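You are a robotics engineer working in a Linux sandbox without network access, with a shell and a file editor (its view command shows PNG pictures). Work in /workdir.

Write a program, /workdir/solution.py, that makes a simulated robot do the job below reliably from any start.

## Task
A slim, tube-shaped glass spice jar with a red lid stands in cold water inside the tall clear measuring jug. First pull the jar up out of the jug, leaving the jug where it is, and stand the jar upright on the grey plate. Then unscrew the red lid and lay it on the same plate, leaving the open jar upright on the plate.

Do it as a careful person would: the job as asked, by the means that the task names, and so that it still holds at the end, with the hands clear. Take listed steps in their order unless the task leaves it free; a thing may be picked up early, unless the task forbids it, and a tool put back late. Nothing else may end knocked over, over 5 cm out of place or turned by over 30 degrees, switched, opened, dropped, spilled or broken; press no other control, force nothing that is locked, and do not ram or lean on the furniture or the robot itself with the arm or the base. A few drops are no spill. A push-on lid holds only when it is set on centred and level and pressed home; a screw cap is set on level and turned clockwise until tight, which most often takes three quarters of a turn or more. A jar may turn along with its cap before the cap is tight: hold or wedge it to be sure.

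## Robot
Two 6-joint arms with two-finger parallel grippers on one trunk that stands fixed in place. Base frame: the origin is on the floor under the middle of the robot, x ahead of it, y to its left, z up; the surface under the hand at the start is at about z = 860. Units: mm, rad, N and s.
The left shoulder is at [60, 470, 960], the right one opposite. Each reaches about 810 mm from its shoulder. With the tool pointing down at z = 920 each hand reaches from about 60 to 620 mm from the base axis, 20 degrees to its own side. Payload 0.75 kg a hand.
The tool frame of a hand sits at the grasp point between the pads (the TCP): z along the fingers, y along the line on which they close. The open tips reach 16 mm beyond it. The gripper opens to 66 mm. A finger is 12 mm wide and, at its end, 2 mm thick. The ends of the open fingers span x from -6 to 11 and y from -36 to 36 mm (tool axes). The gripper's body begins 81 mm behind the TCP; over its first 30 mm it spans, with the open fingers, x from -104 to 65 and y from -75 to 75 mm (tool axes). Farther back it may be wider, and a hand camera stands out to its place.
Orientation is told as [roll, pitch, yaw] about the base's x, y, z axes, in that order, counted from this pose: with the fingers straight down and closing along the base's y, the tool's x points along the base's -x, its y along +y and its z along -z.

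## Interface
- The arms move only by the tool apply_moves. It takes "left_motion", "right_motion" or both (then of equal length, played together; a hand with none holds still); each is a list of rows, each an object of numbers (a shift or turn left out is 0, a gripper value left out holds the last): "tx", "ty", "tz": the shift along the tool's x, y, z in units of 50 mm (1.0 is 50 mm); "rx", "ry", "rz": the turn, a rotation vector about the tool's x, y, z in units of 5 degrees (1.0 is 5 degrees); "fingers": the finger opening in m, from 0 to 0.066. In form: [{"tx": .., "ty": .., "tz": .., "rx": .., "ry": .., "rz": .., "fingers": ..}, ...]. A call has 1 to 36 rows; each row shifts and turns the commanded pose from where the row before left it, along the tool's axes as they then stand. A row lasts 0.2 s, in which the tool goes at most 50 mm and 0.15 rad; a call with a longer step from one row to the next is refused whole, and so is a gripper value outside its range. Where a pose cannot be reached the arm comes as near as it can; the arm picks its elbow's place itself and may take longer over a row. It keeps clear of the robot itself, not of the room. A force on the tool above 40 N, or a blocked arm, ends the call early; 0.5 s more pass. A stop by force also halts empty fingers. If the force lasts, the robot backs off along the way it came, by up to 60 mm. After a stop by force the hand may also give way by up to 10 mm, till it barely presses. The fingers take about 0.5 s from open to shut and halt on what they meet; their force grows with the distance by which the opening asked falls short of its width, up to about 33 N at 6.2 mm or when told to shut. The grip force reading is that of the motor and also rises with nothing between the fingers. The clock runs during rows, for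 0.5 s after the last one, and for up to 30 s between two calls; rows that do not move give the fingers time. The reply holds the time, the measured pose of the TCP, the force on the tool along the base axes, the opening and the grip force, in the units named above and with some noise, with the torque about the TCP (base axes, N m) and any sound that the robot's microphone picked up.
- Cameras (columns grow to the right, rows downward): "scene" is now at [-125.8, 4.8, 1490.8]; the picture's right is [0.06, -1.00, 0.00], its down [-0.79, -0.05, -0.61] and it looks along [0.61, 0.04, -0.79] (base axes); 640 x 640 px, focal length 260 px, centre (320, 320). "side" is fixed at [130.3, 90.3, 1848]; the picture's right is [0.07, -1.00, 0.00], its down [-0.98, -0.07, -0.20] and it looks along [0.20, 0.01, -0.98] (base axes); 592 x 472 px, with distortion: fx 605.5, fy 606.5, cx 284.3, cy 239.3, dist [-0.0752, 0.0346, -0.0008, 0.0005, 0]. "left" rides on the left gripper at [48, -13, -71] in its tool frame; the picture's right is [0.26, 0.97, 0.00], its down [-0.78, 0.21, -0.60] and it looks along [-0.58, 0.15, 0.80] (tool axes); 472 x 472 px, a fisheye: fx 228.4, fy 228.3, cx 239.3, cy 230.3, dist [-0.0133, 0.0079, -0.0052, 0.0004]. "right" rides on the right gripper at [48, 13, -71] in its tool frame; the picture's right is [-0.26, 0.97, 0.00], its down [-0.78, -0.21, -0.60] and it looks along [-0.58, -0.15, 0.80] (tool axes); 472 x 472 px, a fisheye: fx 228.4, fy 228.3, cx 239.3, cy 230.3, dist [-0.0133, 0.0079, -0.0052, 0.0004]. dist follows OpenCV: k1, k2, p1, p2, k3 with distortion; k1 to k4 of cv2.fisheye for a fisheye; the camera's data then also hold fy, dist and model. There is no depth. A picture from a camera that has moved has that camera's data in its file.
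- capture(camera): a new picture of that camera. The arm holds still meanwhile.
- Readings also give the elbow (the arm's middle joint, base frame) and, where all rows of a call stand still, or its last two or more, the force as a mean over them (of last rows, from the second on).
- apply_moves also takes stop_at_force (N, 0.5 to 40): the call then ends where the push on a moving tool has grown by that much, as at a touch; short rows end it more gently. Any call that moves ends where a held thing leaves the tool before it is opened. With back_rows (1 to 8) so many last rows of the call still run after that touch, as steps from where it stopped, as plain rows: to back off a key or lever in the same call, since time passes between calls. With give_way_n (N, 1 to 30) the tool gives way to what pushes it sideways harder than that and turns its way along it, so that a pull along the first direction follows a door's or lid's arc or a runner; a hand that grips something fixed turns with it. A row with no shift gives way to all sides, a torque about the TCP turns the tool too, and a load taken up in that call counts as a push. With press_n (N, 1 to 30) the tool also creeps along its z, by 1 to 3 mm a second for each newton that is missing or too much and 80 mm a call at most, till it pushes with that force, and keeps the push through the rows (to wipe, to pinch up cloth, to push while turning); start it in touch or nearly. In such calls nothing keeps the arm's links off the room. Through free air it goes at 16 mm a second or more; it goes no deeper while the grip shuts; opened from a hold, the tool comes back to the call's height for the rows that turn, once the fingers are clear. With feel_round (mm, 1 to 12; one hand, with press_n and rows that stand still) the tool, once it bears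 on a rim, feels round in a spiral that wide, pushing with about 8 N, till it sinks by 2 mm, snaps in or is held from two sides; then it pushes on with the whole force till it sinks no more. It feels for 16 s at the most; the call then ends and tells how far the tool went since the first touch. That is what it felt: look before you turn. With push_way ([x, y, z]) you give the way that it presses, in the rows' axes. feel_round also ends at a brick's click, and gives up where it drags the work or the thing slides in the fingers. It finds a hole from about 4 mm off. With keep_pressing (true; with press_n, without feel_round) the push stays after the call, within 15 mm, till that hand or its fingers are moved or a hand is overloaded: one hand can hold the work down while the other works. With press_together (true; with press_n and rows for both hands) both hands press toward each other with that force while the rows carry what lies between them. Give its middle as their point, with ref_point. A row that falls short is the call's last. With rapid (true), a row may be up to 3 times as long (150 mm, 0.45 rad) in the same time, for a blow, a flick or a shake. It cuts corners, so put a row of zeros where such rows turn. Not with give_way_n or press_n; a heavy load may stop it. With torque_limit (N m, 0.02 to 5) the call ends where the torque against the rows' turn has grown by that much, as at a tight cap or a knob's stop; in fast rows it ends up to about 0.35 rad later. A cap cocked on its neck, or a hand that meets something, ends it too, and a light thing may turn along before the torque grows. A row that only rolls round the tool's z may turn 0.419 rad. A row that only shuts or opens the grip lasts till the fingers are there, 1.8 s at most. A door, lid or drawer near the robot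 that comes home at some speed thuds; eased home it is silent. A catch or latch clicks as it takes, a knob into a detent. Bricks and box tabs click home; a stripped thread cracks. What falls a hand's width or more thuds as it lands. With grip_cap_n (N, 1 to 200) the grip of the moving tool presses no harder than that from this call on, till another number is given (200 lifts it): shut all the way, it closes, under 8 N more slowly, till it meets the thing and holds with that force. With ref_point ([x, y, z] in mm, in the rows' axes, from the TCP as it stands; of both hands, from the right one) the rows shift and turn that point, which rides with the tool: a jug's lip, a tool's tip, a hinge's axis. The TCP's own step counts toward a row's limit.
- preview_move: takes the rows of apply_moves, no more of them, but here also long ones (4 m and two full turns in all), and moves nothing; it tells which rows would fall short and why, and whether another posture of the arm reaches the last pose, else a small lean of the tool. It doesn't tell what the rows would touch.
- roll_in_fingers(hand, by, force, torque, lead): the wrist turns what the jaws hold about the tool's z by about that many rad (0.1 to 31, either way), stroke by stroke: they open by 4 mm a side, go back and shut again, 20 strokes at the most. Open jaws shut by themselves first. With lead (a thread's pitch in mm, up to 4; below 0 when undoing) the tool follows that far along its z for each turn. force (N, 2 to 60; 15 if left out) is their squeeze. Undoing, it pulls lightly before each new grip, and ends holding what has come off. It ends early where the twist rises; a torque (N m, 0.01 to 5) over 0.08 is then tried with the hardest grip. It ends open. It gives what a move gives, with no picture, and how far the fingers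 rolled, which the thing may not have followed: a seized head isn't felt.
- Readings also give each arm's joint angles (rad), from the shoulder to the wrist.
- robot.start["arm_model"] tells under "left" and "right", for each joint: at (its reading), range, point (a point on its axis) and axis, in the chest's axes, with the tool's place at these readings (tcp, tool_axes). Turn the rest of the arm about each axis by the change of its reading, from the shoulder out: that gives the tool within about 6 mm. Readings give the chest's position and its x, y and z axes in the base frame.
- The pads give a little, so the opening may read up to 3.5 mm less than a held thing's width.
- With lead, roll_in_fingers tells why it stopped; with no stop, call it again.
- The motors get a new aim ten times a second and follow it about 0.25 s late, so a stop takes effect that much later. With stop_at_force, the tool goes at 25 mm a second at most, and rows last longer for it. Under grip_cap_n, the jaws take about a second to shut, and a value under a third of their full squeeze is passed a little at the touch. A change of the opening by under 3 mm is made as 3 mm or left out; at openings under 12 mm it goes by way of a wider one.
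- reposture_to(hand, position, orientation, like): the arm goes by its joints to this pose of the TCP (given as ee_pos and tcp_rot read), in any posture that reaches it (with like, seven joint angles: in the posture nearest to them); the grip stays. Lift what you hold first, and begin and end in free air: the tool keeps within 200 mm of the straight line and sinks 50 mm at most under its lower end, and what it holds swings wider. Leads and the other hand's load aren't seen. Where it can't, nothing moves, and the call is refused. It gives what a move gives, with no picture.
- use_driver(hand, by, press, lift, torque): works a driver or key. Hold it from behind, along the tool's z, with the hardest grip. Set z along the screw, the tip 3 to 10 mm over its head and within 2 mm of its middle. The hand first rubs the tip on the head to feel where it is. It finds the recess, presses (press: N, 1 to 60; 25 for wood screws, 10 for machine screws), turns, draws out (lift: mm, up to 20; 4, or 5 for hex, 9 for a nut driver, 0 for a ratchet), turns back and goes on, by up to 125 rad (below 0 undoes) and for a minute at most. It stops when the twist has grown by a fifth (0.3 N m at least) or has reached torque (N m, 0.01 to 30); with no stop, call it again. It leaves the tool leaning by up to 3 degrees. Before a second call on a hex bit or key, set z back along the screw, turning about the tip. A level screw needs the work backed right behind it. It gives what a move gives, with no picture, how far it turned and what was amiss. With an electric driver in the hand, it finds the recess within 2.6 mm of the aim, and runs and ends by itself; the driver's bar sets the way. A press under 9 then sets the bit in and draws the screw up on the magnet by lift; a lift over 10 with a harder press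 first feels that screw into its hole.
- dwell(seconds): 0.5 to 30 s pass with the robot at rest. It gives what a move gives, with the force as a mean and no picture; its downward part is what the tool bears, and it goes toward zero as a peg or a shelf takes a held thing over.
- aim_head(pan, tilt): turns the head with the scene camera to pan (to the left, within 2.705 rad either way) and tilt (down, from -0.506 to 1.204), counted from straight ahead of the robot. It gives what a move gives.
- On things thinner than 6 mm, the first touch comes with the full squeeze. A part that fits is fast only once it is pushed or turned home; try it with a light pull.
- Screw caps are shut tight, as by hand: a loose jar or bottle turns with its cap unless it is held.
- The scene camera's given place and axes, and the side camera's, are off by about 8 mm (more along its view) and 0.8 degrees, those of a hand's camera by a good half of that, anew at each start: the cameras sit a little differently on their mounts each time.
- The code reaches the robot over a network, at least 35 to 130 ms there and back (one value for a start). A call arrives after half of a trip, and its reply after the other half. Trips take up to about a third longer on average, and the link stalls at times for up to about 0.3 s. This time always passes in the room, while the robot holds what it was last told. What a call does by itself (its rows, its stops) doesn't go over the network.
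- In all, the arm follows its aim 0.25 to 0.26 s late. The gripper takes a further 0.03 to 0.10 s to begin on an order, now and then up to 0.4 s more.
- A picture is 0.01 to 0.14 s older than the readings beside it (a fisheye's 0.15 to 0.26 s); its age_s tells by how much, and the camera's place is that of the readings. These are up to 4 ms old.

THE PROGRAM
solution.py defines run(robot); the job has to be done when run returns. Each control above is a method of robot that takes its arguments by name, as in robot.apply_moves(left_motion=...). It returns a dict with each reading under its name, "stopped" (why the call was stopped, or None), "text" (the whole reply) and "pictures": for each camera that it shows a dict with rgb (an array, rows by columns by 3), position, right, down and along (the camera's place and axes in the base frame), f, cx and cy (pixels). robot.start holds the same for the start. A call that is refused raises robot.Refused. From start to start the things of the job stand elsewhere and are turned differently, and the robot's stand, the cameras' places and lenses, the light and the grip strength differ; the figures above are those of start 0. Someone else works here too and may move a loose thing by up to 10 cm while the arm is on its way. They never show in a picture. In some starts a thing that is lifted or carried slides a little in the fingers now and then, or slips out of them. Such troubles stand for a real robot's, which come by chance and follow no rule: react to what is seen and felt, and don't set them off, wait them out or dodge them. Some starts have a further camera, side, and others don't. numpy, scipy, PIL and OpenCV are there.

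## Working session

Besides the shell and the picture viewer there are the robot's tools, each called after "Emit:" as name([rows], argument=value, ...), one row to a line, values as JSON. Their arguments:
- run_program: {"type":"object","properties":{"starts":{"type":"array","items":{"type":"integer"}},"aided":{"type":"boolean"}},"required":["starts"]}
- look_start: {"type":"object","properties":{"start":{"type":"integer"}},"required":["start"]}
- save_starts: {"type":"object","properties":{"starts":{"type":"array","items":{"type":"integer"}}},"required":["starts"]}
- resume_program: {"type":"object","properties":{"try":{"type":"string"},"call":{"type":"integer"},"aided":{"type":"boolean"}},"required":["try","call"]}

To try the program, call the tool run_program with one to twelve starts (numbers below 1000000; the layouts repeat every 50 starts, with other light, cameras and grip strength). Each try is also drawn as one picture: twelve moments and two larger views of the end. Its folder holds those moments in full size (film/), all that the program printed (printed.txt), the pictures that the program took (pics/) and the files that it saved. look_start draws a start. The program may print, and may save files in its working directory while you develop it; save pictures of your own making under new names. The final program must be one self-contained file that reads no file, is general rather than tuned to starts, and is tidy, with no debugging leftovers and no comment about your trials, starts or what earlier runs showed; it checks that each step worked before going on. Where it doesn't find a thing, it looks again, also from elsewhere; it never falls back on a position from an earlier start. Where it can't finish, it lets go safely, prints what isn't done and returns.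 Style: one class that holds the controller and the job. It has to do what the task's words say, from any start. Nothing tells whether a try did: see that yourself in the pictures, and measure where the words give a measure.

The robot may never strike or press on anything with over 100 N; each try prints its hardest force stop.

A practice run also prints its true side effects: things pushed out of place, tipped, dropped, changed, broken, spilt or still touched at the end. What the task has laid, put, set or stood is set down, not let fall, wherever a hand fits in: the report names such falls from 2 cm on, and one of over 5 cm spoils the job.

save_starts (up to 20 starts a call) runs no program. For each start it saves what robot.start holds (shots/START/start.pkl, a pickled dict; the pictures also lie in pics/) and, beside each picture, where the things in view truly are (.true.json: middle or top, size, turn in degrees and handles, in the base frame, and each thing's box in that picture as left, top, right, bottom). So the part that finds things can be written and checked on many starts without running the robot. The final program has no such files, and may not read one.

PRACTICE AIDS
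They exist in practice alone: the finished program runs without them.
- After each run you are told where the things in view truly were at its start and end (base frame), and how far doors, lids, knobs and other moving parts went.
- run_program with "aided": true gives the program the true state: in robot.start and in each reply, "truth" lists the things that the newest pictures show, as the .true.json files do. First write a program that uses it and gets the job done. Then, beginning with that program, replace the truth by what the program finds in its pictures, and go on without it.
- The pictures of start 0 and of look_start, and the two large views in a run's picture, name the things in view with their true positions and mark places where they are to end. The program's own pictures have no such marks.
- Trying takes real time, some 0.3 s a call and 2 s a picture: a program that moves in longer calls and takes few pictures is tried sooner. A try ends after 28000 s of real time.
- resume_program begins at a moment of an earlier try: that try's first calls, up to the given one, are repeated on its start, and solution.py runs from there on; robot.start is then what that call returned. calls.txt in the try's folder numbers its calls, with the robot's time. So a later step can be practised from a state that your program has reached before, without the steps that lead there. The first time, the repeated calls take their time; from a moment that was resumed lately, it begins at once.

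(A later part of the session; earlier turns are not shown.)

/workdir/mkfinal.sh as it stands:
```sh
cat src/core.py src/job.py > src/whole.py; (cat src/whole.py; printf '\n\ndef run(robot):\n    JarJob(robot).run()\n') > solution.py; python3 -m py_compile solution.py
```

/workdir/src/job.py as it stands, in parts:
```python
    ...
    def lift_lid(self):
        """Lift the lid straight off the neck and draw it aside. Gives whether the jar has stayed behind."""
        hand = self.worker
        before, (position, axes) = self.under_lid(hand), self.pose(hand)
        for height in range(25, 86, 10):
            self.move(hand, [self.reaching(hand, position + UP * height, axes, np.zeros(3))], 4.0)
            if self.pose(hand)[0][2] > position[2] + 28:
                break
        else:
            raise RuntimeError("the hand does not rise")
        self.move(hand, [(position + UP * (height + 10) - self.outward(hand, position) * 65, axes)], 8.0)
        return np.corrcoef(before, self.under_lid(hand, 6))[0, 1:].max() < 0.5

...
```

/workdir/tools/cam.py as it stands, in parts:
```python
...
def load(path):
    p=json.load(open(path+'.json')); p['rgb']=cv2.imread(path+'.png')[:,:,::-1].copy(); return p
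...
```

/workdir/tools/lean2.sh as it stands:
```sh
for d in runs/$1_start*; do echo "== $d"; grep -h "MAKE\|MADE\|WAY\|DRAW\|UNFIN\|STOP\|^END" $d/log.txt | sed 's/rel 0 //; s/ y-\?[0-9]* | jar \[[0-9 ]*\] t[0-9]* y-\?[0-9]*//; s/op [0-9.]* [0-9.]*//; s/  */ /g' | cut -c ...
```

```bash
cd /workdir && cp out/solution_v13_passed.py solution.py; sh tools/lean2.sh 086; awk '/DRAW \[/{f=1} f' runs/086_start5214/log.txt | head -16 | cut -c1-200; sed -n '/MADE/,/DRAW \[/p' runs/086_start5214/log.txt | tail -12 | cut -c1-170
```

```text
== runs/086_start5201
MAKE angle 159 10 1
MADE lid [421 215 956] t26 [455.0, 190.0, 932.0] 0.0
 WAY offset [-19.5 22.5] tool x [ 26.2 -48.9] z [-8.1 12. ]
 DRAW [416.5 213.6 958.4] tilt 25 lid [421 215 956] t26
 DRAWN lid [446 179 958] t0 [455.0, 190.0, 932.0] 0.0
 WAY offset [ 6. -12.] tool x [-23. 51.8] z [ 2.3 -8.2]
END True lid [ 434 197 1117] t3 [455.0, 190.0, 932.0] 0.0
== runs/086_start5207
MAKE angle 183 10 1
MADE lid [413 203 955] t28 [455.0, 187.0, 932.0] 0.0
 WAY offset [-28.5 16.5] tool x [ 53.2 -10.3] z [-18. 4.8]
 DRAW [410. 208.2 961.2] tilt 29 lid [413 203 955] t28
 DRAWN lid [451 177 958] t0 [455.0, 187.0, 932.0] 0.0
 WAY offset [ 10.5 -10.5] tool x [-42.3 38.5] z [ 2.7 -2.3]
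END True lid [ 437 190 1125] t7 [455.0, 187.0, 932.0] 0.0
== runs/086_start5214
MAKE angle 136 22 1
MADE lid [477 283 952] t33 [498.0, 255.0, 932.0] 11.0
 WAY offset [-9. 31.5] tool x [ 17. -51.7] z [-3.7 17.6]
 DRAW [478.2 286.6 956.3] tilt 33 lid [477 283 952] t33
 DRAWN lid [481 273 942] t46 [502.0, 244.0, 932.0] 8.0
 WAY offset [-6. 34.5] tool x [ 10.8 -53.3] z [-1.8 18.1]
 DRAW [482.4 278.6 942.7] tilt 46 lid [481 273 942] t46
UNFINISHED fetch_jar RuntimeError('the jar leans too far to be taken without moving the jug') draw_upright < d
 WAY offset [-16.5 28.5] tool x [ 26.2 -47.8] z [-6.5 16.4]
 DRAW [481.9 277.9 943.7] tilt 46 lid [481 273 942] t46
UNFINISHED fetch_jar RuntimeError('the jar leans too far to be taken without moving the jug') draw_upright < d
END False lid [481 273 942] t46 [502.0, 244.0, 932.0] 8.0
== runs/086_start5229
MAKE angle 175 13 1
MADE lid [418 170 954] t30 [455.0, 148.0, 932.0] 0.0
 WAY offset [-24. 24.] tool x [ 21.1 -50.8] z [-11.3 12.6]
 DRAW [405.4 174.4 960.5] tilt 29 lid [418 170 954] t30
 DRAWN lid [453 135 958] t0 [455.0, 148.0, 932.0] 0.0
 WAY offset [ 13.5 -12. ] tool x [-43.6 37. ] z [-0.2 -6.7]
 STOP 84 stopped in row 13 (left hand): the held thing left the tool; the commanded pose is now the measured o
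UNFINISHED fetch_jar RuntimeError('stopped in row 13 (left hand): the held thing left the tool; the commanded 
 WAY offset [24. 9.] tool x [-53. -18.3] z [11.7 2.5]
END True lid [ 446 149 1117] t6 [454.0, 146.0, 932.0] 2.0
== runs/086_start5240
MAKE angle 175 13 1
MADE lid [463 217 954] t29 [505.0, 201.0, 932.0] 0.0
 WAY offset [-33. 10.5] tool x [54.7 -7.3] z [-15.4 0.7]
 DRAW [460.4 214.7 957.1] tilt 27 lid [463 217 954] t29
 DRAWN lid [503 190 958] t0 [505.0, 201.0, 932.0] 0.0
 WAY offset [ 15. -10.5] tool x [-47.9 30.5] z [ 6.3 -4.6]
END True lid [ 474 211 1119] t6 [505.0, 201.0, 932.0] -1.0
== runs/086_start5246
MAKE angle 147 10 1
 STOP 27 stopped in row 1 (left hand): the held thing left the tool; the commanded pose is now the measured on
MAKE FAIL stopped in row 1 (left hand): the held thing left the tool; the commanded pose is now the measured o
MADE lid [405 181 958] t0 [413.0, 200.0, 932.0] 0.0
 WAY offset [ 6. -18.] tool x [-15.5 54.7] z [ 0. -7.]
END True lid [ 402 192 1101] t3 [413.0, 200.0, 932.0] 0.0
   DRAW [478.2 286.6 956.3] tilt 33 rel 0 lid [477 283 952] t33 y-97 | jar [486 261 914] t33 y-97
   settle l [481.8 276.9 999.6] [-1.  -0.2  2.6] [ 2.7 -0.7  0.7] [-0.3 -1.1 -1. ] lead [ 0.1  1.4 -6.9]
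  look #13 left rel 0 lid [477 283 952] t33 y-97 | jar [486 261 914] t33 y-97
     red left [476.9 286.7 956.9] [-15.2  26.5] -> [476.2 285.9 957.2] [-15.2  26.5] 0.85
   ease l [480.2 276.6 986.5] [-0.8  0.5 -1.7] lead [ 0.1  1.4 -6.9]
   MOVED measuring jug [498.0, 255.0, 932.0] [502.0, 244.0, 932.0] 8.0
   rise left 86.8 [486.1 269.9 976.9] z [ -2.   12.2 -56. ] F [-1.3, 3.5, 7.5] T [0.33, 0.35, 0.03] op 0.0 24.0 rel 0 lid [487 264 950] t35 y-101 | jar [494 240 914] t35 y-101
  look #14 scene rel 0 lid [481 273 942] t46 y-110 | jar [491 242 911] t46 y-110
   DRAWN rel 0 lid [481 273 942] t46 y-110 | jar [491 242 911] t46 y-110 [502.0, 244.0, 932.0] 8.0
   settle l [ 491.5  248.9 1028.5] [ 0.1 -4.4 -0.2] lead [-0.1  4.4  0.2]
  look #15 left rel 0 lid [481 273 942] t46 y-110 | jar [491 242 911] t46 y-110
     red left [480.6 269.1 960.1] [0. 0.] -> [482.5 269.8 947.7] [-10.9   1.9] 0.88
     red left [480.5 269.1 960.5] [0. 0.] -> [482.5 269.8 947.9] [-10.8   1.7] 0.90
     red left [480.5 269.1 960.5] [0. 0.] -> [485.1 269.9 945.9] [ 0. -0.] 0.83
     water [  7.5 -33.  -57. ]
   WAY offset [-6.  34.5] tool x [ 10.8 -53.3] z [-1.8 18.1]
   settle l [ 481.5  281.  1034.6] [-0.3 -0.6  0.9] lead [ 2.7 -1.1 -7.6]
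  look #11 left rel 0 lid [477 283 952] t33 y-97 | jar [486 261 914] t33 y-97
     red left [477.8 283.2 966.2] [0. 0.] -> [476.2 282.2 962.4] [-13.1   0.3] 0.90
     red left [477.8 283.2 966.2] [0. 0.] -> [479.3 282.  960.2] [-0. -0.] 0.83
     water [ 10.5 -30.  -57. ]
   WAY offset [-9.  31.5] tool x [ 17.  -51.7] z [-3.7 17.6]
   settle l [ 478.3  285.2 1036.1] [ 1.3 -0.4 -3.1] lead [ 1.3 -0.7 -4.5]
  look #12 left rel 0 lid [477 283 952] t33 y-97 | jar [486 261 914] t33 y-97
     red left [480.6 281.8 959.7] [-1.5 -1.5] -> [478.2 286.6 956.3] [-15.2  26.5] 0.98
     red left [480.4 283.8 960.7] [-7.9 21.4] -> [478.2 286.7 956.3] [-15.   26.8] 0.97
     red left [480.1 285.8 961.7] [-11.8  36.1] -> [478.2 286.7 956.3] [-15.   26.9] 0.97
   DRAW [478.2 286.6 956.3] tilt 33 rel 0 lid [477 283 952] t33 y-97 | jar [486 261 914] t33 y-97
```

```bash
cd /workdir && cp src/job.py src/job_v15.py && cp src/core.py src/core_v15.py && sh mkfinal.sh && cp solution.py out/solution_v15.py && awk 'length>120{print FILENAME": "FNR}' solution.py; grep -n "dbg\|log(\|open(\|pickle\|truth\|TODO" solution.py; python3 -m pyflakes solution.py 2>/dev/null; wc -l solution.py; ls runs | sed 's/.*start//' | sort -n | uniq | awk '$1>=6000' | head
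```

```text
399:        light, span = np.log(view.grey + 30), np.arange(-14.0, 14.1)
525:        light, free = sample(np.log(view.grey + 30), uv), sample(view.hidden + (view.red > 0.2), uv).max(1) == 0
535:        light = sample(np.log(view.grey + 30), project(view, rings + shifts))
543:        light = cv2.GaussianBlur(sample(np.log(view.grey + 30), uv), (0, 0), 0.8)
563:        light, change = np.log(view.grey + 30), np.zeros(5)
1155:        span, light = np.arange(-spread, spread + 1), np.log(view.grey + 30)
1286 solution.py
6002
6126
6215
6306
6319
6422
6527
6630
6733
6838
```

Emit:
run_program(starts=[6001,6055,6109,6163,6217,6271,6325,6379,6433,6487,6541,6595])

```text
start 6001: the program ran to its end; ended at 357 s after 222 calls; force stops 0; side effects: none; picture: runs/087_start6001/film.png
truly, at the start (base frame, mm): saffron jar middle [440.0, 190.0, 914.0], turned -90.0 degrees; side plate middle [394.0, -65.0, 870.0], turned 68.0 degrees; lid middle [440.0, 190.0, 958.0], turned -90.0 degrees; measuring jug middle [455.0, 190.0, 932.0], turned 0.0 degrees; dish of chopped pistachios middle [650.0, 250.0, 875.0], turned -90.0 degrees; utensil drawer middle [513.0, 110.0, 742.0], slid to 0.0 (shut 0.0, open 340.0); pestle middle [630.0, 490.0, 879.0], turned -82.0 degrees
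truly, at the end (base frame, mm): saffron jar middle [404.0, -52.0, 916.0], turned -161.0 degrees; side plate middle [392.0, -65.0, 870.0], turned 66.0 degrees; measuring jug middle [455.0, 190.0, 932.0], turned 0.0 degrees; lid middle [361.0, -102.0, 875.0], turned -138.0 degrees
truly, parts that move: utensil drawer slides from 0 (shut) to 340 (open) mm: 0 at the start, 0 to 0 on the way, 0 at the end
Done: the open jar and its lid are on the plate.

start 6055: the program ran to its end; ended at 342 s after 214 calls; force stops 0; side effects: none; picture: runs/087_start6055/film.png
truly, at the start (base frame, mm): saffron jar middle [408.0, 100.0, 914.0], turned -90.0 degrees; side plate middle [427.0, -252.0, 870.0], turned 147.0 degrees; lid middle [408.0, 100.0, 958.0], turned -90.0 degrees; measuring jug middle [423.0, 100.0, 932.0], turned 0.0 degrees; utensil drawer middle [513.0, 60.0, 742.0], slid to 0.0 (shut 0.0, open 340.0); dish of chopped pistachios middle [650.0, 200.0, 875.0], turned -90.0 degrees
truly, at the end (base frame, mm): saffron jar middle [447.0, -240.0, 916.0], turned -129.0 degrees; side plate middle [427.0, -252.0, 870.0], turned 148.0 degrees; lid middle [389.0, -273.0, 875.0], turned -155.0 degrees; measuring jug middle [423.0, 100.0, 932.0], turned 0.0 degrees; pestle middle [598.0, 400.0, 879.0], turned -82.0 degrees
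truly, parts that move: utensil drawer slides from 0 (shut) to 340 (open) mm: 0 at the start, 0 to 0 on the way, 0 at the end; linen drawer slides from 0 (shut) to 340 (open) mm: 0 at the start, 0 to 0 on the way, 0 at the end
Done: the open jar and its lid are on the plate.

start 6109: the program ran to its end; ended at 418 s after 278 calls; force stops 0; side effects: none; picture: runs/087_start6109/film.png
truly, at the start (base frame, mm): saffron jar middle [396.0, 150.0, 914.0], turned -90.0 degrees; side plate middle [456.0, -32.0, 870.0], turned 178.0 degrees; lid middle [396.0, 150.0, 958.0], turned -90.0 degrees; measuring jug middle [411.0, 150.0, 932.0], turned 0.0 degrees; pestle middle [586.0, 450.0, 879.0], turned -82.0 degrees; dish of chopped pistachios middle [650.0, 250.0, 875.0], turned -90.0 degrees; utensil drawer middle [513.0, 110.0, 742.0], slid to 0.0 (shut 0.0, open 340.0)
truly, at the end (base frame, mm): saffron jar middle [460.0, -14.0, 916.0], turned -159.0 degrees; side plate middle [455.0, -32.0, 870.0], turned 177.0 degrees; measuring jug middle [411.0, 150.0, 932.0], turned 0.0 degrees; lid middle [419.0, -69.0, 875.0], turned -139.0 degrees; pestle middle [586.0, 450.0, 879.0], turned -82.0 degrees
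truly, parts that move: utensil drawer slides from 0 (shut) to 340 (open) mm: 0 at the start, 0 to 0 on the way, 0 at the end
Trouble in unscrew: the hand does not rise
Trouble in unscrew: the hand does not rise
Done: the open jar and its lid are on the plate.

start 6163: the program ran to its end; ended at 373 s after 242 calls; force stops 0; side effects: none; picture: runs/087_start6163/film.png
truly, at the start (base frame, mm): saffron jar middle [461.0, 150.0, 914.0], turned -90.0 degrees; side plate middle [457.0, -247.0, 870.0], turned 143.0 degrees; lid middle [461.0, 150.0, 958.0], turned -90.0 degrees; measuring jug middle [476.0, 150.0, 932.0], turned 0.0 degrees
truly, at the end (base frame, mm): saffron jar middle [469.0, -240.0, 916.0], turned 180.0 degrees; side plate middle [456.0, -249.0, 870.0], turned 145.0 degrees; lid middle [411.0, -268.0, 875.0], turned -166.0 degrees; measuring jug middle [476.0, 150.0, 932.0], turned 0.0 degrees
truly, parts that move: utensil drawer slides from 0 (shut) to 340 (open) mm: 0 at the start, 0 to 0 on the way, 0 at the end; linen drawer slides from 0 (shut) to 340 (open) mm: 0 at the start, 0 to 0 on the way, 0 at the end
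Trouble in loosen_lid: stopped in row 10 (right hand): the held thing left the tool; the commanded pose is now the measured one
Trouble in loosen_lid: stopped in row 8 (right hand): the held thing left the tool; the commanded pose is now the measured one
Done: the open jar and its lid are on the plate.

start 6217: the program ran to its end; ended at 350 s after 217 calls; force stops 0; side effects: none; picture: runs/087_start6217/film.png
truly, at the start (base frame, mm): saffron jar middle [490.0, 250.0, 914.0], turned -90.0 degrees; side plate middle [457.0, -13.0, 870.0], turned -44.0 degrees; lid middle [490.0, 250.0, 958.0], turned -90.0 degrees; measuring jug middle [505.0, 250.0, 932.0], turned 0.0 degrees; linen drawer middle [563.0, -520.0, 742.0], slid to 0.0 (shut 0.0, open 340.0); spatula middle [730.0, -385.0, 864.0], turned -8.0 degrees; teaspoon middle [740.0, -445.0, 867.0], turned -5.0 degrees; nankhatai round middle [700.0, -705.0, 873.0], turned 10.0 degrees
truly, at the end (base frame, mm): saffron jar middle [469.0, 18.0, 916.0], turned -128.0 degrees; side plate middle [457.0, -14.0, 870.0], turned -44.0 degrees; measuring jug middle [505.0, 250.0, 932.0], turned 0.0 degrees; lid middle [434.0, -38.0, 875.0], turned -155.0 degrees
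truly, parts that move: linen drawer slides from 0 (shut) to 340 (open) mm: 0 at the start, 0 to 0 on the way, 0 at the end; utensil drawer slides from 0 (shut) to 340 (open) mm: 0 at the start, 0 to 0 on the way, 0 at the end
Done: the open jar and its lid are on the plate.

start 6271: the program ran to its end; ended at 326 s after 208 calls; force stops 0; side effects: none; picture: runs/087_start6271/film.png
truly, at the start (base frame, mm): saffron jar middle [390.0, 82.0, 914.0], turned -90.0 degrees; side plate middle [328.0, -228.0, 870.0], turned 75.0 degrees; lid middle [390.0, 82.0, 958.0], turned -90.0 degrees; measuring jug middle [405.0, 82.0, 932.0], turned 0.0 degrees; utensil drawer middle [463.0, 110.0, 742.0], slid to 0.0 (shut 0.0, open 340.0); dish of chopped pistachios middle [600.0, 250.0, 875.0], turned -90.0 degrees; pinch bowl middle [663.0, 39.0, 881.0], turned -90.0 degrees
truly, at the end (base frame, mm): saffron jar middle [347.0, -218.0, 916.0], turned -168.0 degrees; side plate middle [328.0, -228.0, 870.0], turned 75.0 degrees; lid middle [296.0, -258.0, 875.0], turned -141.0 degrees; measuring jug middle [405.0, 82.0, 932.0], turned 0.0 degrees; pestle middle [580.0, 382.0, 879.0], turned -82.0 degrees; dish of chopped pistachios middle [600.0, 250.0, 875.0], turned -90.0 degrees
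truly, parts that move: utensil drawer slides from 0 (shut) to 340 (open) mm: 0 at the start, 0 to 0 on the way, 0 at the end; linen drawer slides from 0 (shut) to 340 (open) mm: 0 at the start, 0 to 0 on the way, 0 at the end
Done: the open jar and its lid are on the plate.

start 6325: the program ran to its end; ended at 342 s after 218 calls; force stops 0; side effects: none; picture: runs/087_start6325/film.png
truly, at the start (base frame, mm): saffron jar middle [431.0, 150.0, 914.0], turned -90.0 degrees; side plate middle [463.0, -55.0, 870.0], turned -5.0 degrees; lid middle [431.0, 150.0, 958.0], turned -90.0 degrees; measuring jug middle [446.0, 150.0, 932.0], turned 0.0 degrees; pestle middle [621.0, 450.0, 879.0], turned -82.0 degrees; dish of chopped pistachios middle [700.0, 250.0, 875.0], turned -90.0 degrees; utensil drawer middle [563.0, 110.0, 742.0], slid to 0.0 (shut 0.0, open 340.0)
truly, at the end (base frame, mm): saffron jar middle [470.0, -42.0, 916.0], turned -144.0 degrees; side plate middle [461.0, -55.0, 870.0], turned -6.0 degrees; measuring jug middle [446.0, 150.0, 932.0], turned 0.0 degrees; lid middle [428.0, -90.0, 875.0], turned -145.0 degrees; pestle middle [621.0, 450.0, 879.0], turned -82.0 degrees
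truly, parts that move: utensil drawer slides from 0 (shut) to 340 (open) mm: 0 at the start, 0 to 0 on the way, 0 at the end
Done: the open jar and its lid are on the plate.

start 6379: the program ran to its end; ended at 329 s after 215 calls; force stops 0; side effects: none; picture: runs/087_start6379/film.png
truly, at the start (base frame, mm): saffron jar middle [440.0, 148.0, 914.0], turned -90.0 degrees; side plate middle [456.0, -95.0, 870.0], turned -91.0 degrees; lid middle [440.0, 148.0, 958.0], turned -90.0 degrees; measuring jug middle [455.0, 148.0, 932.0], turned 0.0 degrees; dish of chopped pistachios middle [650.0, 200.0, 875.0], turned -90.0 degrees; utensil drawer middle [513.0, 60.0, 742.0], slid to 0.0 (shut 0.0, open 340.0)
truly, at the end (base frame, mm): saffron jar middle [471.0, -82.0, 916.0], turned -147.0 degrees; side plate middle [456.0, -95.0, 870.0], turned -91.0 degrees; measuring jug middle [455.0, 148.0, 932.0], turned 0.0 degrees; lid middle [423.0, -129.0, 875.0], turned -144.0 degrees; pestle middle [630.0, 448.0, 879.0], turned -82.0 degrees
truly, parts that move: utensil drawer slides from 0 (shut) to 340 (open) mm: 0 at the start, 0 to 0 on the way, 0 at the end
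Done: the open jar and its lid are on the plate.

start 6433: the program ran to its end; ended at 343 s after 214 calls; force stops 0; side effects: none; picture: runs/087_start6433/film.png
truly, at the start (base frame, mm): saffron jar middle [440.0, 153.0, 914.0], turned -90.0 degrees; side plate middle [399.0, -61.0, 870.0], turned 133.0 degrees; lid middle [440.0, 153.0, 958.0], turned -90.0 degrees; measuring jug middle [455.0, 153.0, 932.0], turned 0.0 degrees; dish of chopped pistachios middle [650.0, 300.0, 875.0], turned -90.0 degrees; utensil drawer middle [513.0, 160.0, 742.0], slid to 0.0 (shut 0.0, open 340.0); pestle middle [630.0, 453.0, 879.0], turned -82.0 degrees; pinch bowl middle [713.0, 89.0, 881.0], turned -90.0 degrees
truly, at the end (base frame, mm): saffron jar middle [409.0, -47.0, 916.0], turned -154.0 degrees; side plate middle [397.0, -60.0, 870.0], turned 131.0 degrees; measuring jug middle [455.0, 153.0, 932.0], turned 0.0 degrees; lid middle [371.0, -96.0, 875.0], turned -145.0 degrees; pestle middle [630.0, 453.0, 879.0], turned -82.0 degrees
truly, parts that move: utensil drawer slides from 0 (shut) to 340 (open) mm: 0 at the start, 0 to 0 on the way, 0 at the end
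Done: the open jar and its lid are on the plate.

start 6487: the program ran to its end; ended at 332 s after 210 calls; force stops 0; side effects: none; picture: runs/087_start6487/film.png
truly, at the start (base frame, mm): saffron jar middle [352.0, 150.0, 914.0], turned -90.0 degrees; side plate middle [408.0, -146.0, 870.0], turned 3.0 degrees; lid middle [352.0, 150.0, 958.0], turned -90.0 degrees; measuring jug middle [367.0, 150.0, 932.0], turned 0.0 degrees; dish of chopped pistachios middle [600.0, 250.0, 875.0], turned -90.0 degrees; pestle middle [542.0, 450.0, 879.0], turned -82.0 degrees; utensil drawer middle [463.0, 110.0, 742.0], slid to 0.0 (shut 0.0, open 340.0); pinch bowl middle [663.0, 39.0, 881.0], turned -90.0 degrees
truly, at the end (base frame, mm): saffron jar middle [428.0, -130.0, 916.0], turned -129.0 degrees; side plate middle [408.0, -146.0, 870.0], turned 3.0 degrees; measuring jug middle [367.0, 150.0, 932.0], turned 0.0 degrees; lid middle [383.0, -178.0, 875.0], turned -136.0 degrees; pestle middle [542.0, 450.0, 879.0], turned -82.0 degrees; dish of chopped pistachios middle [600.0, 250.0, 875.0], turned -90.0 degrees
truly, parts that move: utensil drawer slides from 0 (shut) to 340 (open) mm: 0 at the start, 0 to 0 on the way, 0 at the end; linen drawer slides from 0 (shut) to 340 (open) mm: 0 at the start, 0 to 0 on the way, 0 at the end
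Done: the open jar and its lid are on the plate.

start 6541: the program ran to its end; ended at 335 s after 225 calls; force stops 0; side effects: none; picture: runs/087_start6541/film.png
truly, at the start (base frame, mm): saffron jar middle [403.0, 100.0, 914.0], turned -90.0 degrees; side plate middle [386.0, -209.0, 870.0], turned 74.0 degrees; lid middle [403.0, 100.0, 958.0], turned -90.0 degrees; measuring jug middle [418.0, 100.0, 932.0], turned 0.0 degrees; dish of chopped pistachios middle [650.0, 200.0, 875.0], turned -90.0 degrees; pestle middle [593.0, 400.0, 879.0], turned -82.0 degrees; utensil drawer middle [513.0, 60.0, 742.0], slid to 0.0 (shut 0.0, open 340.0)
truly, at the end (base frame, mm): saffron jar middle [398.0, -193.0, 916.0], turned -157.0 degrees; side plate middle [384.0, -208.0, 870.0], turned 72.0 degrees; lid middle [352.0, -242.0, 875.0], turned -136.0 degrees; measuring jug middle [418.0, 100.0, 932.0], turned 0.0 degrees; pestle middle [593.0, 400.0, 879.0], turned -82.0 degrees
truly, parts that move: utensil drawer slides from 0 (shut) to 340 (open) mm: 0 at the start, 0 to 0 on the way, 0 at the end; linen drawer slides from 0 (shut) to 340 (open) mm: 0 at the start, 0 to 0 on the way, 0 at the end
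Trouble in loosen_lid: stopped in row 10 (right hand): the held thing left the tool; the commanded pose is now the measured one
Done: the open jar and its lid are on the plate.

start 6595: the program ran to its end; ended at 318 s after 214 calls; force stops 0; side effects: none; picture: runs/087_start6595/film.png
truly, at the start (base frame, mm): saffron jar middle [440.0, 125.0, 914.0], turned -90.0 degrees; side plate middle [427.0, -177.0, 870.0], turned -64.0 degrees; lid middle [440.0, 125.0, 958.0], turned -90.0 degrees; measuring jug middle [455.0, 125.0, 932.0], turned 0.0 degrees; dish of chopped pistachios middle [650.0, 250.0, 875.0], turned -90.0 degrees; utensil drawer middle [513.0, 110.0, 742.0], slid to 0.0 (shut 0.0, open 340.0); pestle middle [630.0, 425.0, 879.0], turned -82.0 degrees; pinch bowl middle [713.0, 39.0, 881.0], turned -90.0 degrees
truly, at the end (base frame, mm): saffron jar middle [444.0, -163.0, 916.0], turned -160.0 degrees; side plate middle [426.0, -177.0, 870.0], turned -64.0 degrees; lid middle [406.0, -207.0, 875.0], turned -159.0 degrees; measuring jug middle [455.0, 125.0, 932.0], turned 0.0 degrees; pestle middle [630.0, 425.0, 879.0], turned -82.0 degrees
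truly, parts that move: utensil drawer slides from 0 (shut) to 340 (open) mm: 0 at the start, 0 to 0 on the way, 0 at the end; linen drawer slides from 0 (shut) to 340 (open) mm: 0 at the start, 0 to 0 on the way, 0 at the end
Done: the open jar and its lid are on the plate.
```

```bash
cd /workdir && wc -l runs/087_start6109/calls.txt && sed -n '185,250p' runs/087_start6109/calls.txt | cut -c1-150; ls runs/087_start6109 runs/087_start6109/pics | head -20; grep -l "does not rise" runs/*/printed.txt
```

```text
278 runs/087_start6109/calls.txt
185 281.5 s apply_moves
186 282.3 s apply_moves
187 283.2 s apply_moves
188 284.4 s apply_moves
189 287.3 s apply_moves
190 290.1 s apply_moves
191 290.1 s capture
192 294.3 s apply_moves
193 295.4 s apply_moves
194 295.5 s capture
195 297.7 s apply_moves
196 297.8 s capture
197 299.0 s apply_moves
198 300.2 s apply_moves
199 303.7 s apply_moves
200 304.9 s apply_moves
201 309.2 s apply_moves
202 312.6 s apply_moves
203 315.6 s apply_moves
204 318.3 s apply_moves
205 318.4 s capture
206 319.6 s apply_moves
207 321.3 s apply_moves
208 324.8 s apply_moves
209 326.0 s apply_moves
210 330.4 s apply_moves
211 333.7 s apply_moves
212 336.5 s apply_moves
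213 336.5 s capture
214 337.9 s apply_moves
215 339.1 s apply_moves
216 342.7 s apply_moves
217 342.7 s capture
218 344.7 s apply_moves
219 345.9 s apply_moves
220 347.0 s apply_moves
221 348.2 s apply_moves
222 349.3 s apply_moves
223 350.5 s apply_moves
224 351.6 s apply_moves
225 353.2 s dwell
226 353.9 s apply_moves
227 354.9 s apply_moves
228 355.0 s capture
229 357.1 s apply_moves
230 358.3 s apply_moves
231 359.5 s apply_moves
232 360.7 s apply_moves
233 361.9 s apply_moves
234 363.0 s apply_moves
235 364.2 s apply_moves
236 365.7 s dwell
237 366.5 s apply_moves
238 367.5 s apply_moves
239 367.5 s capture
240 369.9 s apply_moves
241 371.1 s apply_moves
242 372.2 s apply_moves
243 373.4 s apply_moves
244 374.5 s apply_moves
245 375.7 s apply_moves
246 376.9 s apply_moves
247 379.2 s apply_moves
248 379.2 s capture
249 379.3 s capture
250 379.6 s capture
runs/087_start6109:
calls.txt
film
film.png
pics
printed.txt
solution.py

runs/087_start6109/pics:
000_left.json
000_left.png
000_right.json
000_right.png
000_scene.json
000_scene.png
000_side.json
000_side.png
010_scene.json
010_scene.png
011_scene.json
runs/087_start6109/printed.txt
```

View /workdir/runs/087_start6109/film.png

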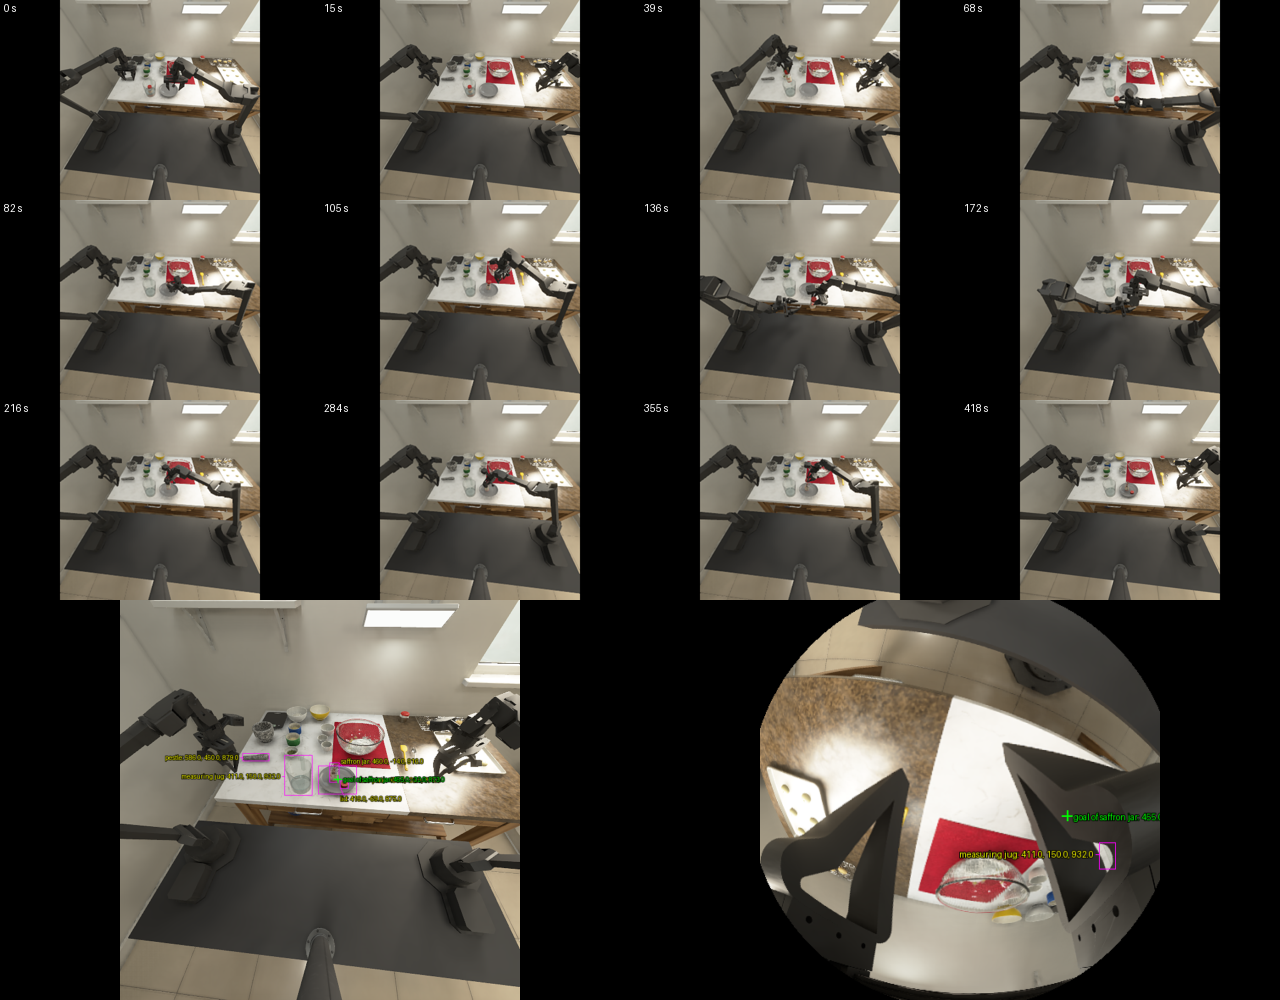

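View /workdir/runs/087_start6163/film.png

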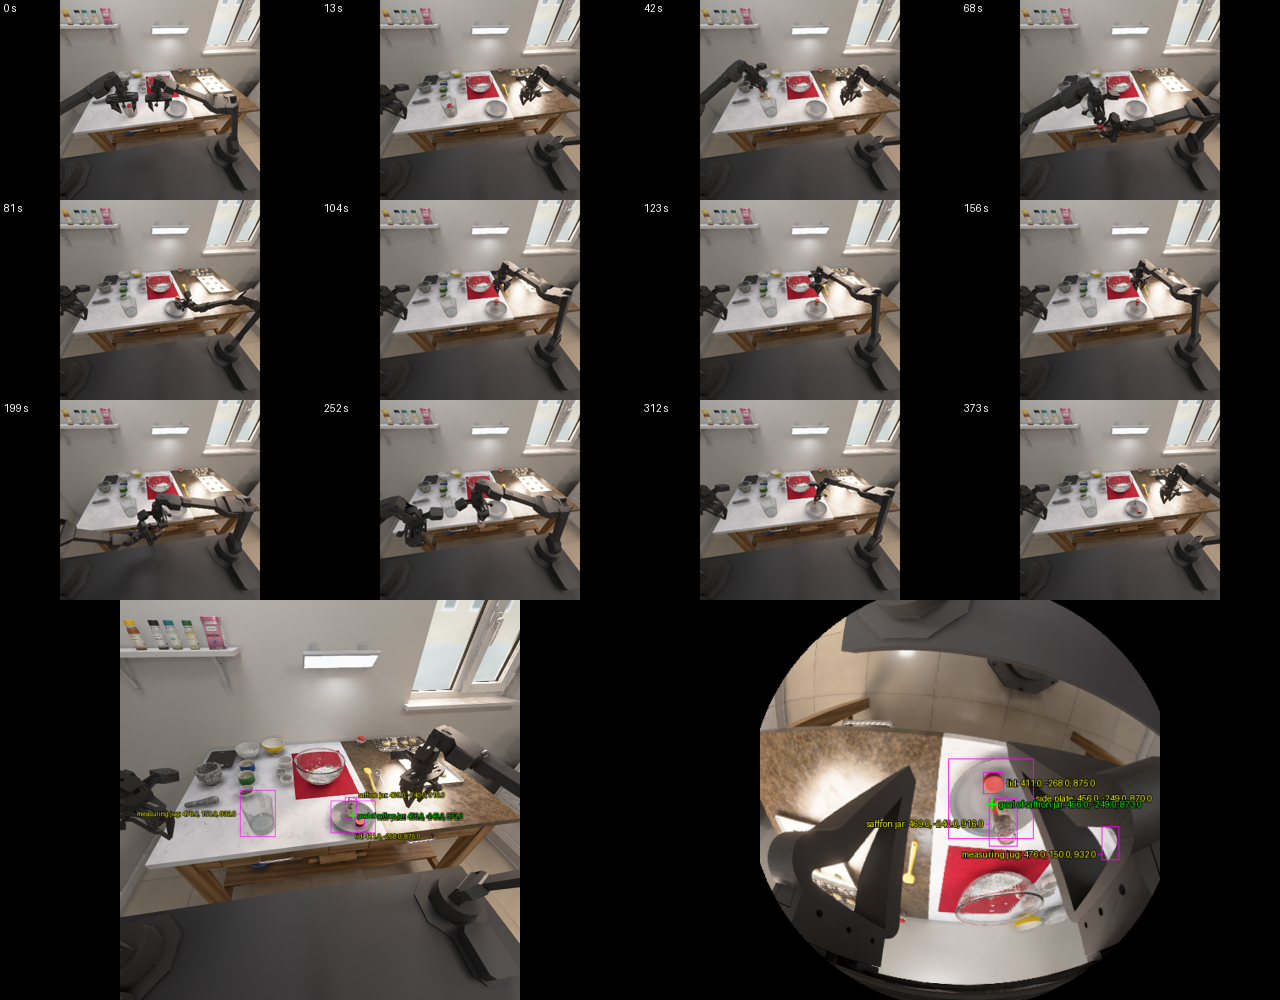

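```bash
cd /workdir && ls runs/087_start6109/pics | grep json | tail -16 | tr '\n' ' '; python3 - <<'EOF'
import json,glob,numpy as np
from PIL import Image
np.set_printoptions(suppress=True,precision=2)
fs=sorted(f for f in glob.glob('/workdir/runs/087_start6109/pics/*_right.json'))[-9:]
ims=[]
for f in fs:
    d=json.load(open(f)); print(f[-15:],np.array(d['position']),np.array(d['along']))
    ims.append(Image.open(f.replace('.json','.png')).resize((330,330)))
m=Image.new('RGB',(990,990))
for i,im in enumerate(ims): m.paste(im,(330*(i%3),330*(i//3)))
m.save('/workdir/out/m.png')
EOF
```

```text
201_right.json 205_right.json 225_right.json 228_right.json 230_right.json 241_right.json 250_right.json 254_right.json 266_right.json 277_right.json 287_right.json 288_right.json 289_right.json 292_right.json 314_right.json 316_right.json /254_right.json [ 449.   -97.5 1018.2] [ 0.16  0.91 -0.39]
/266_right.json [ 449.7  -95.4 1043.4] [ 0.16  0.93 -0.34]
/277_right.json [ 451.6  -92.6 1064.1] [ 0.17  0.95 -0.26]
/287_right.json [ 417.2 -131.3 1119.8] [ 0.15  0.93 -0.33]
/288_right.json [ 417.2 -131.3 1119.8] [ 0.15  0.93 -0.33]
/289_right.json [ 417.  -131.7 1119.7] [ 0.14  0.93 -0.34]
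/292_right.json [ 344.8 -116.6  975.6] [ 0.7   0.57 -0.43]
/314_right.json [ 336.7 -146.7 1147.8] [ 0.5   0.32 -0.8 ]
/316_right.json [ 330.8 -142.2 1148.3] [ 0.5   0.33 -0.8 ]
```

View /workdir/out/m.png

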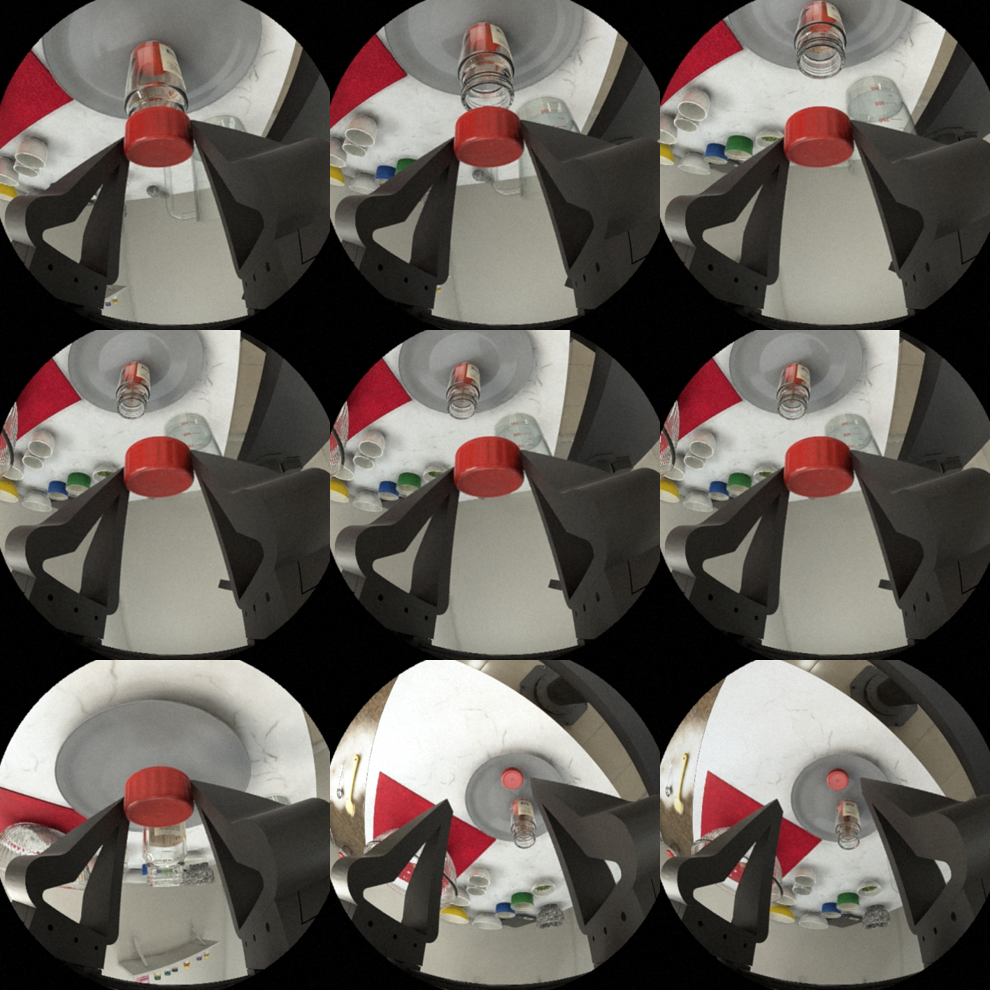

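```bash
cd /workdir && sed -i 's/for height in range(25, 86, 10):/for height in range(25, 116, 10):/' src/job.py && sh mkfinal.sh && cp solution.py out/solution_v16.py && diff out/solution_v15.py solution.py
```

```text
1163c1163
<         for height in range(25, 86, 10):
---
>         for height in range(25, 116, 10):
```

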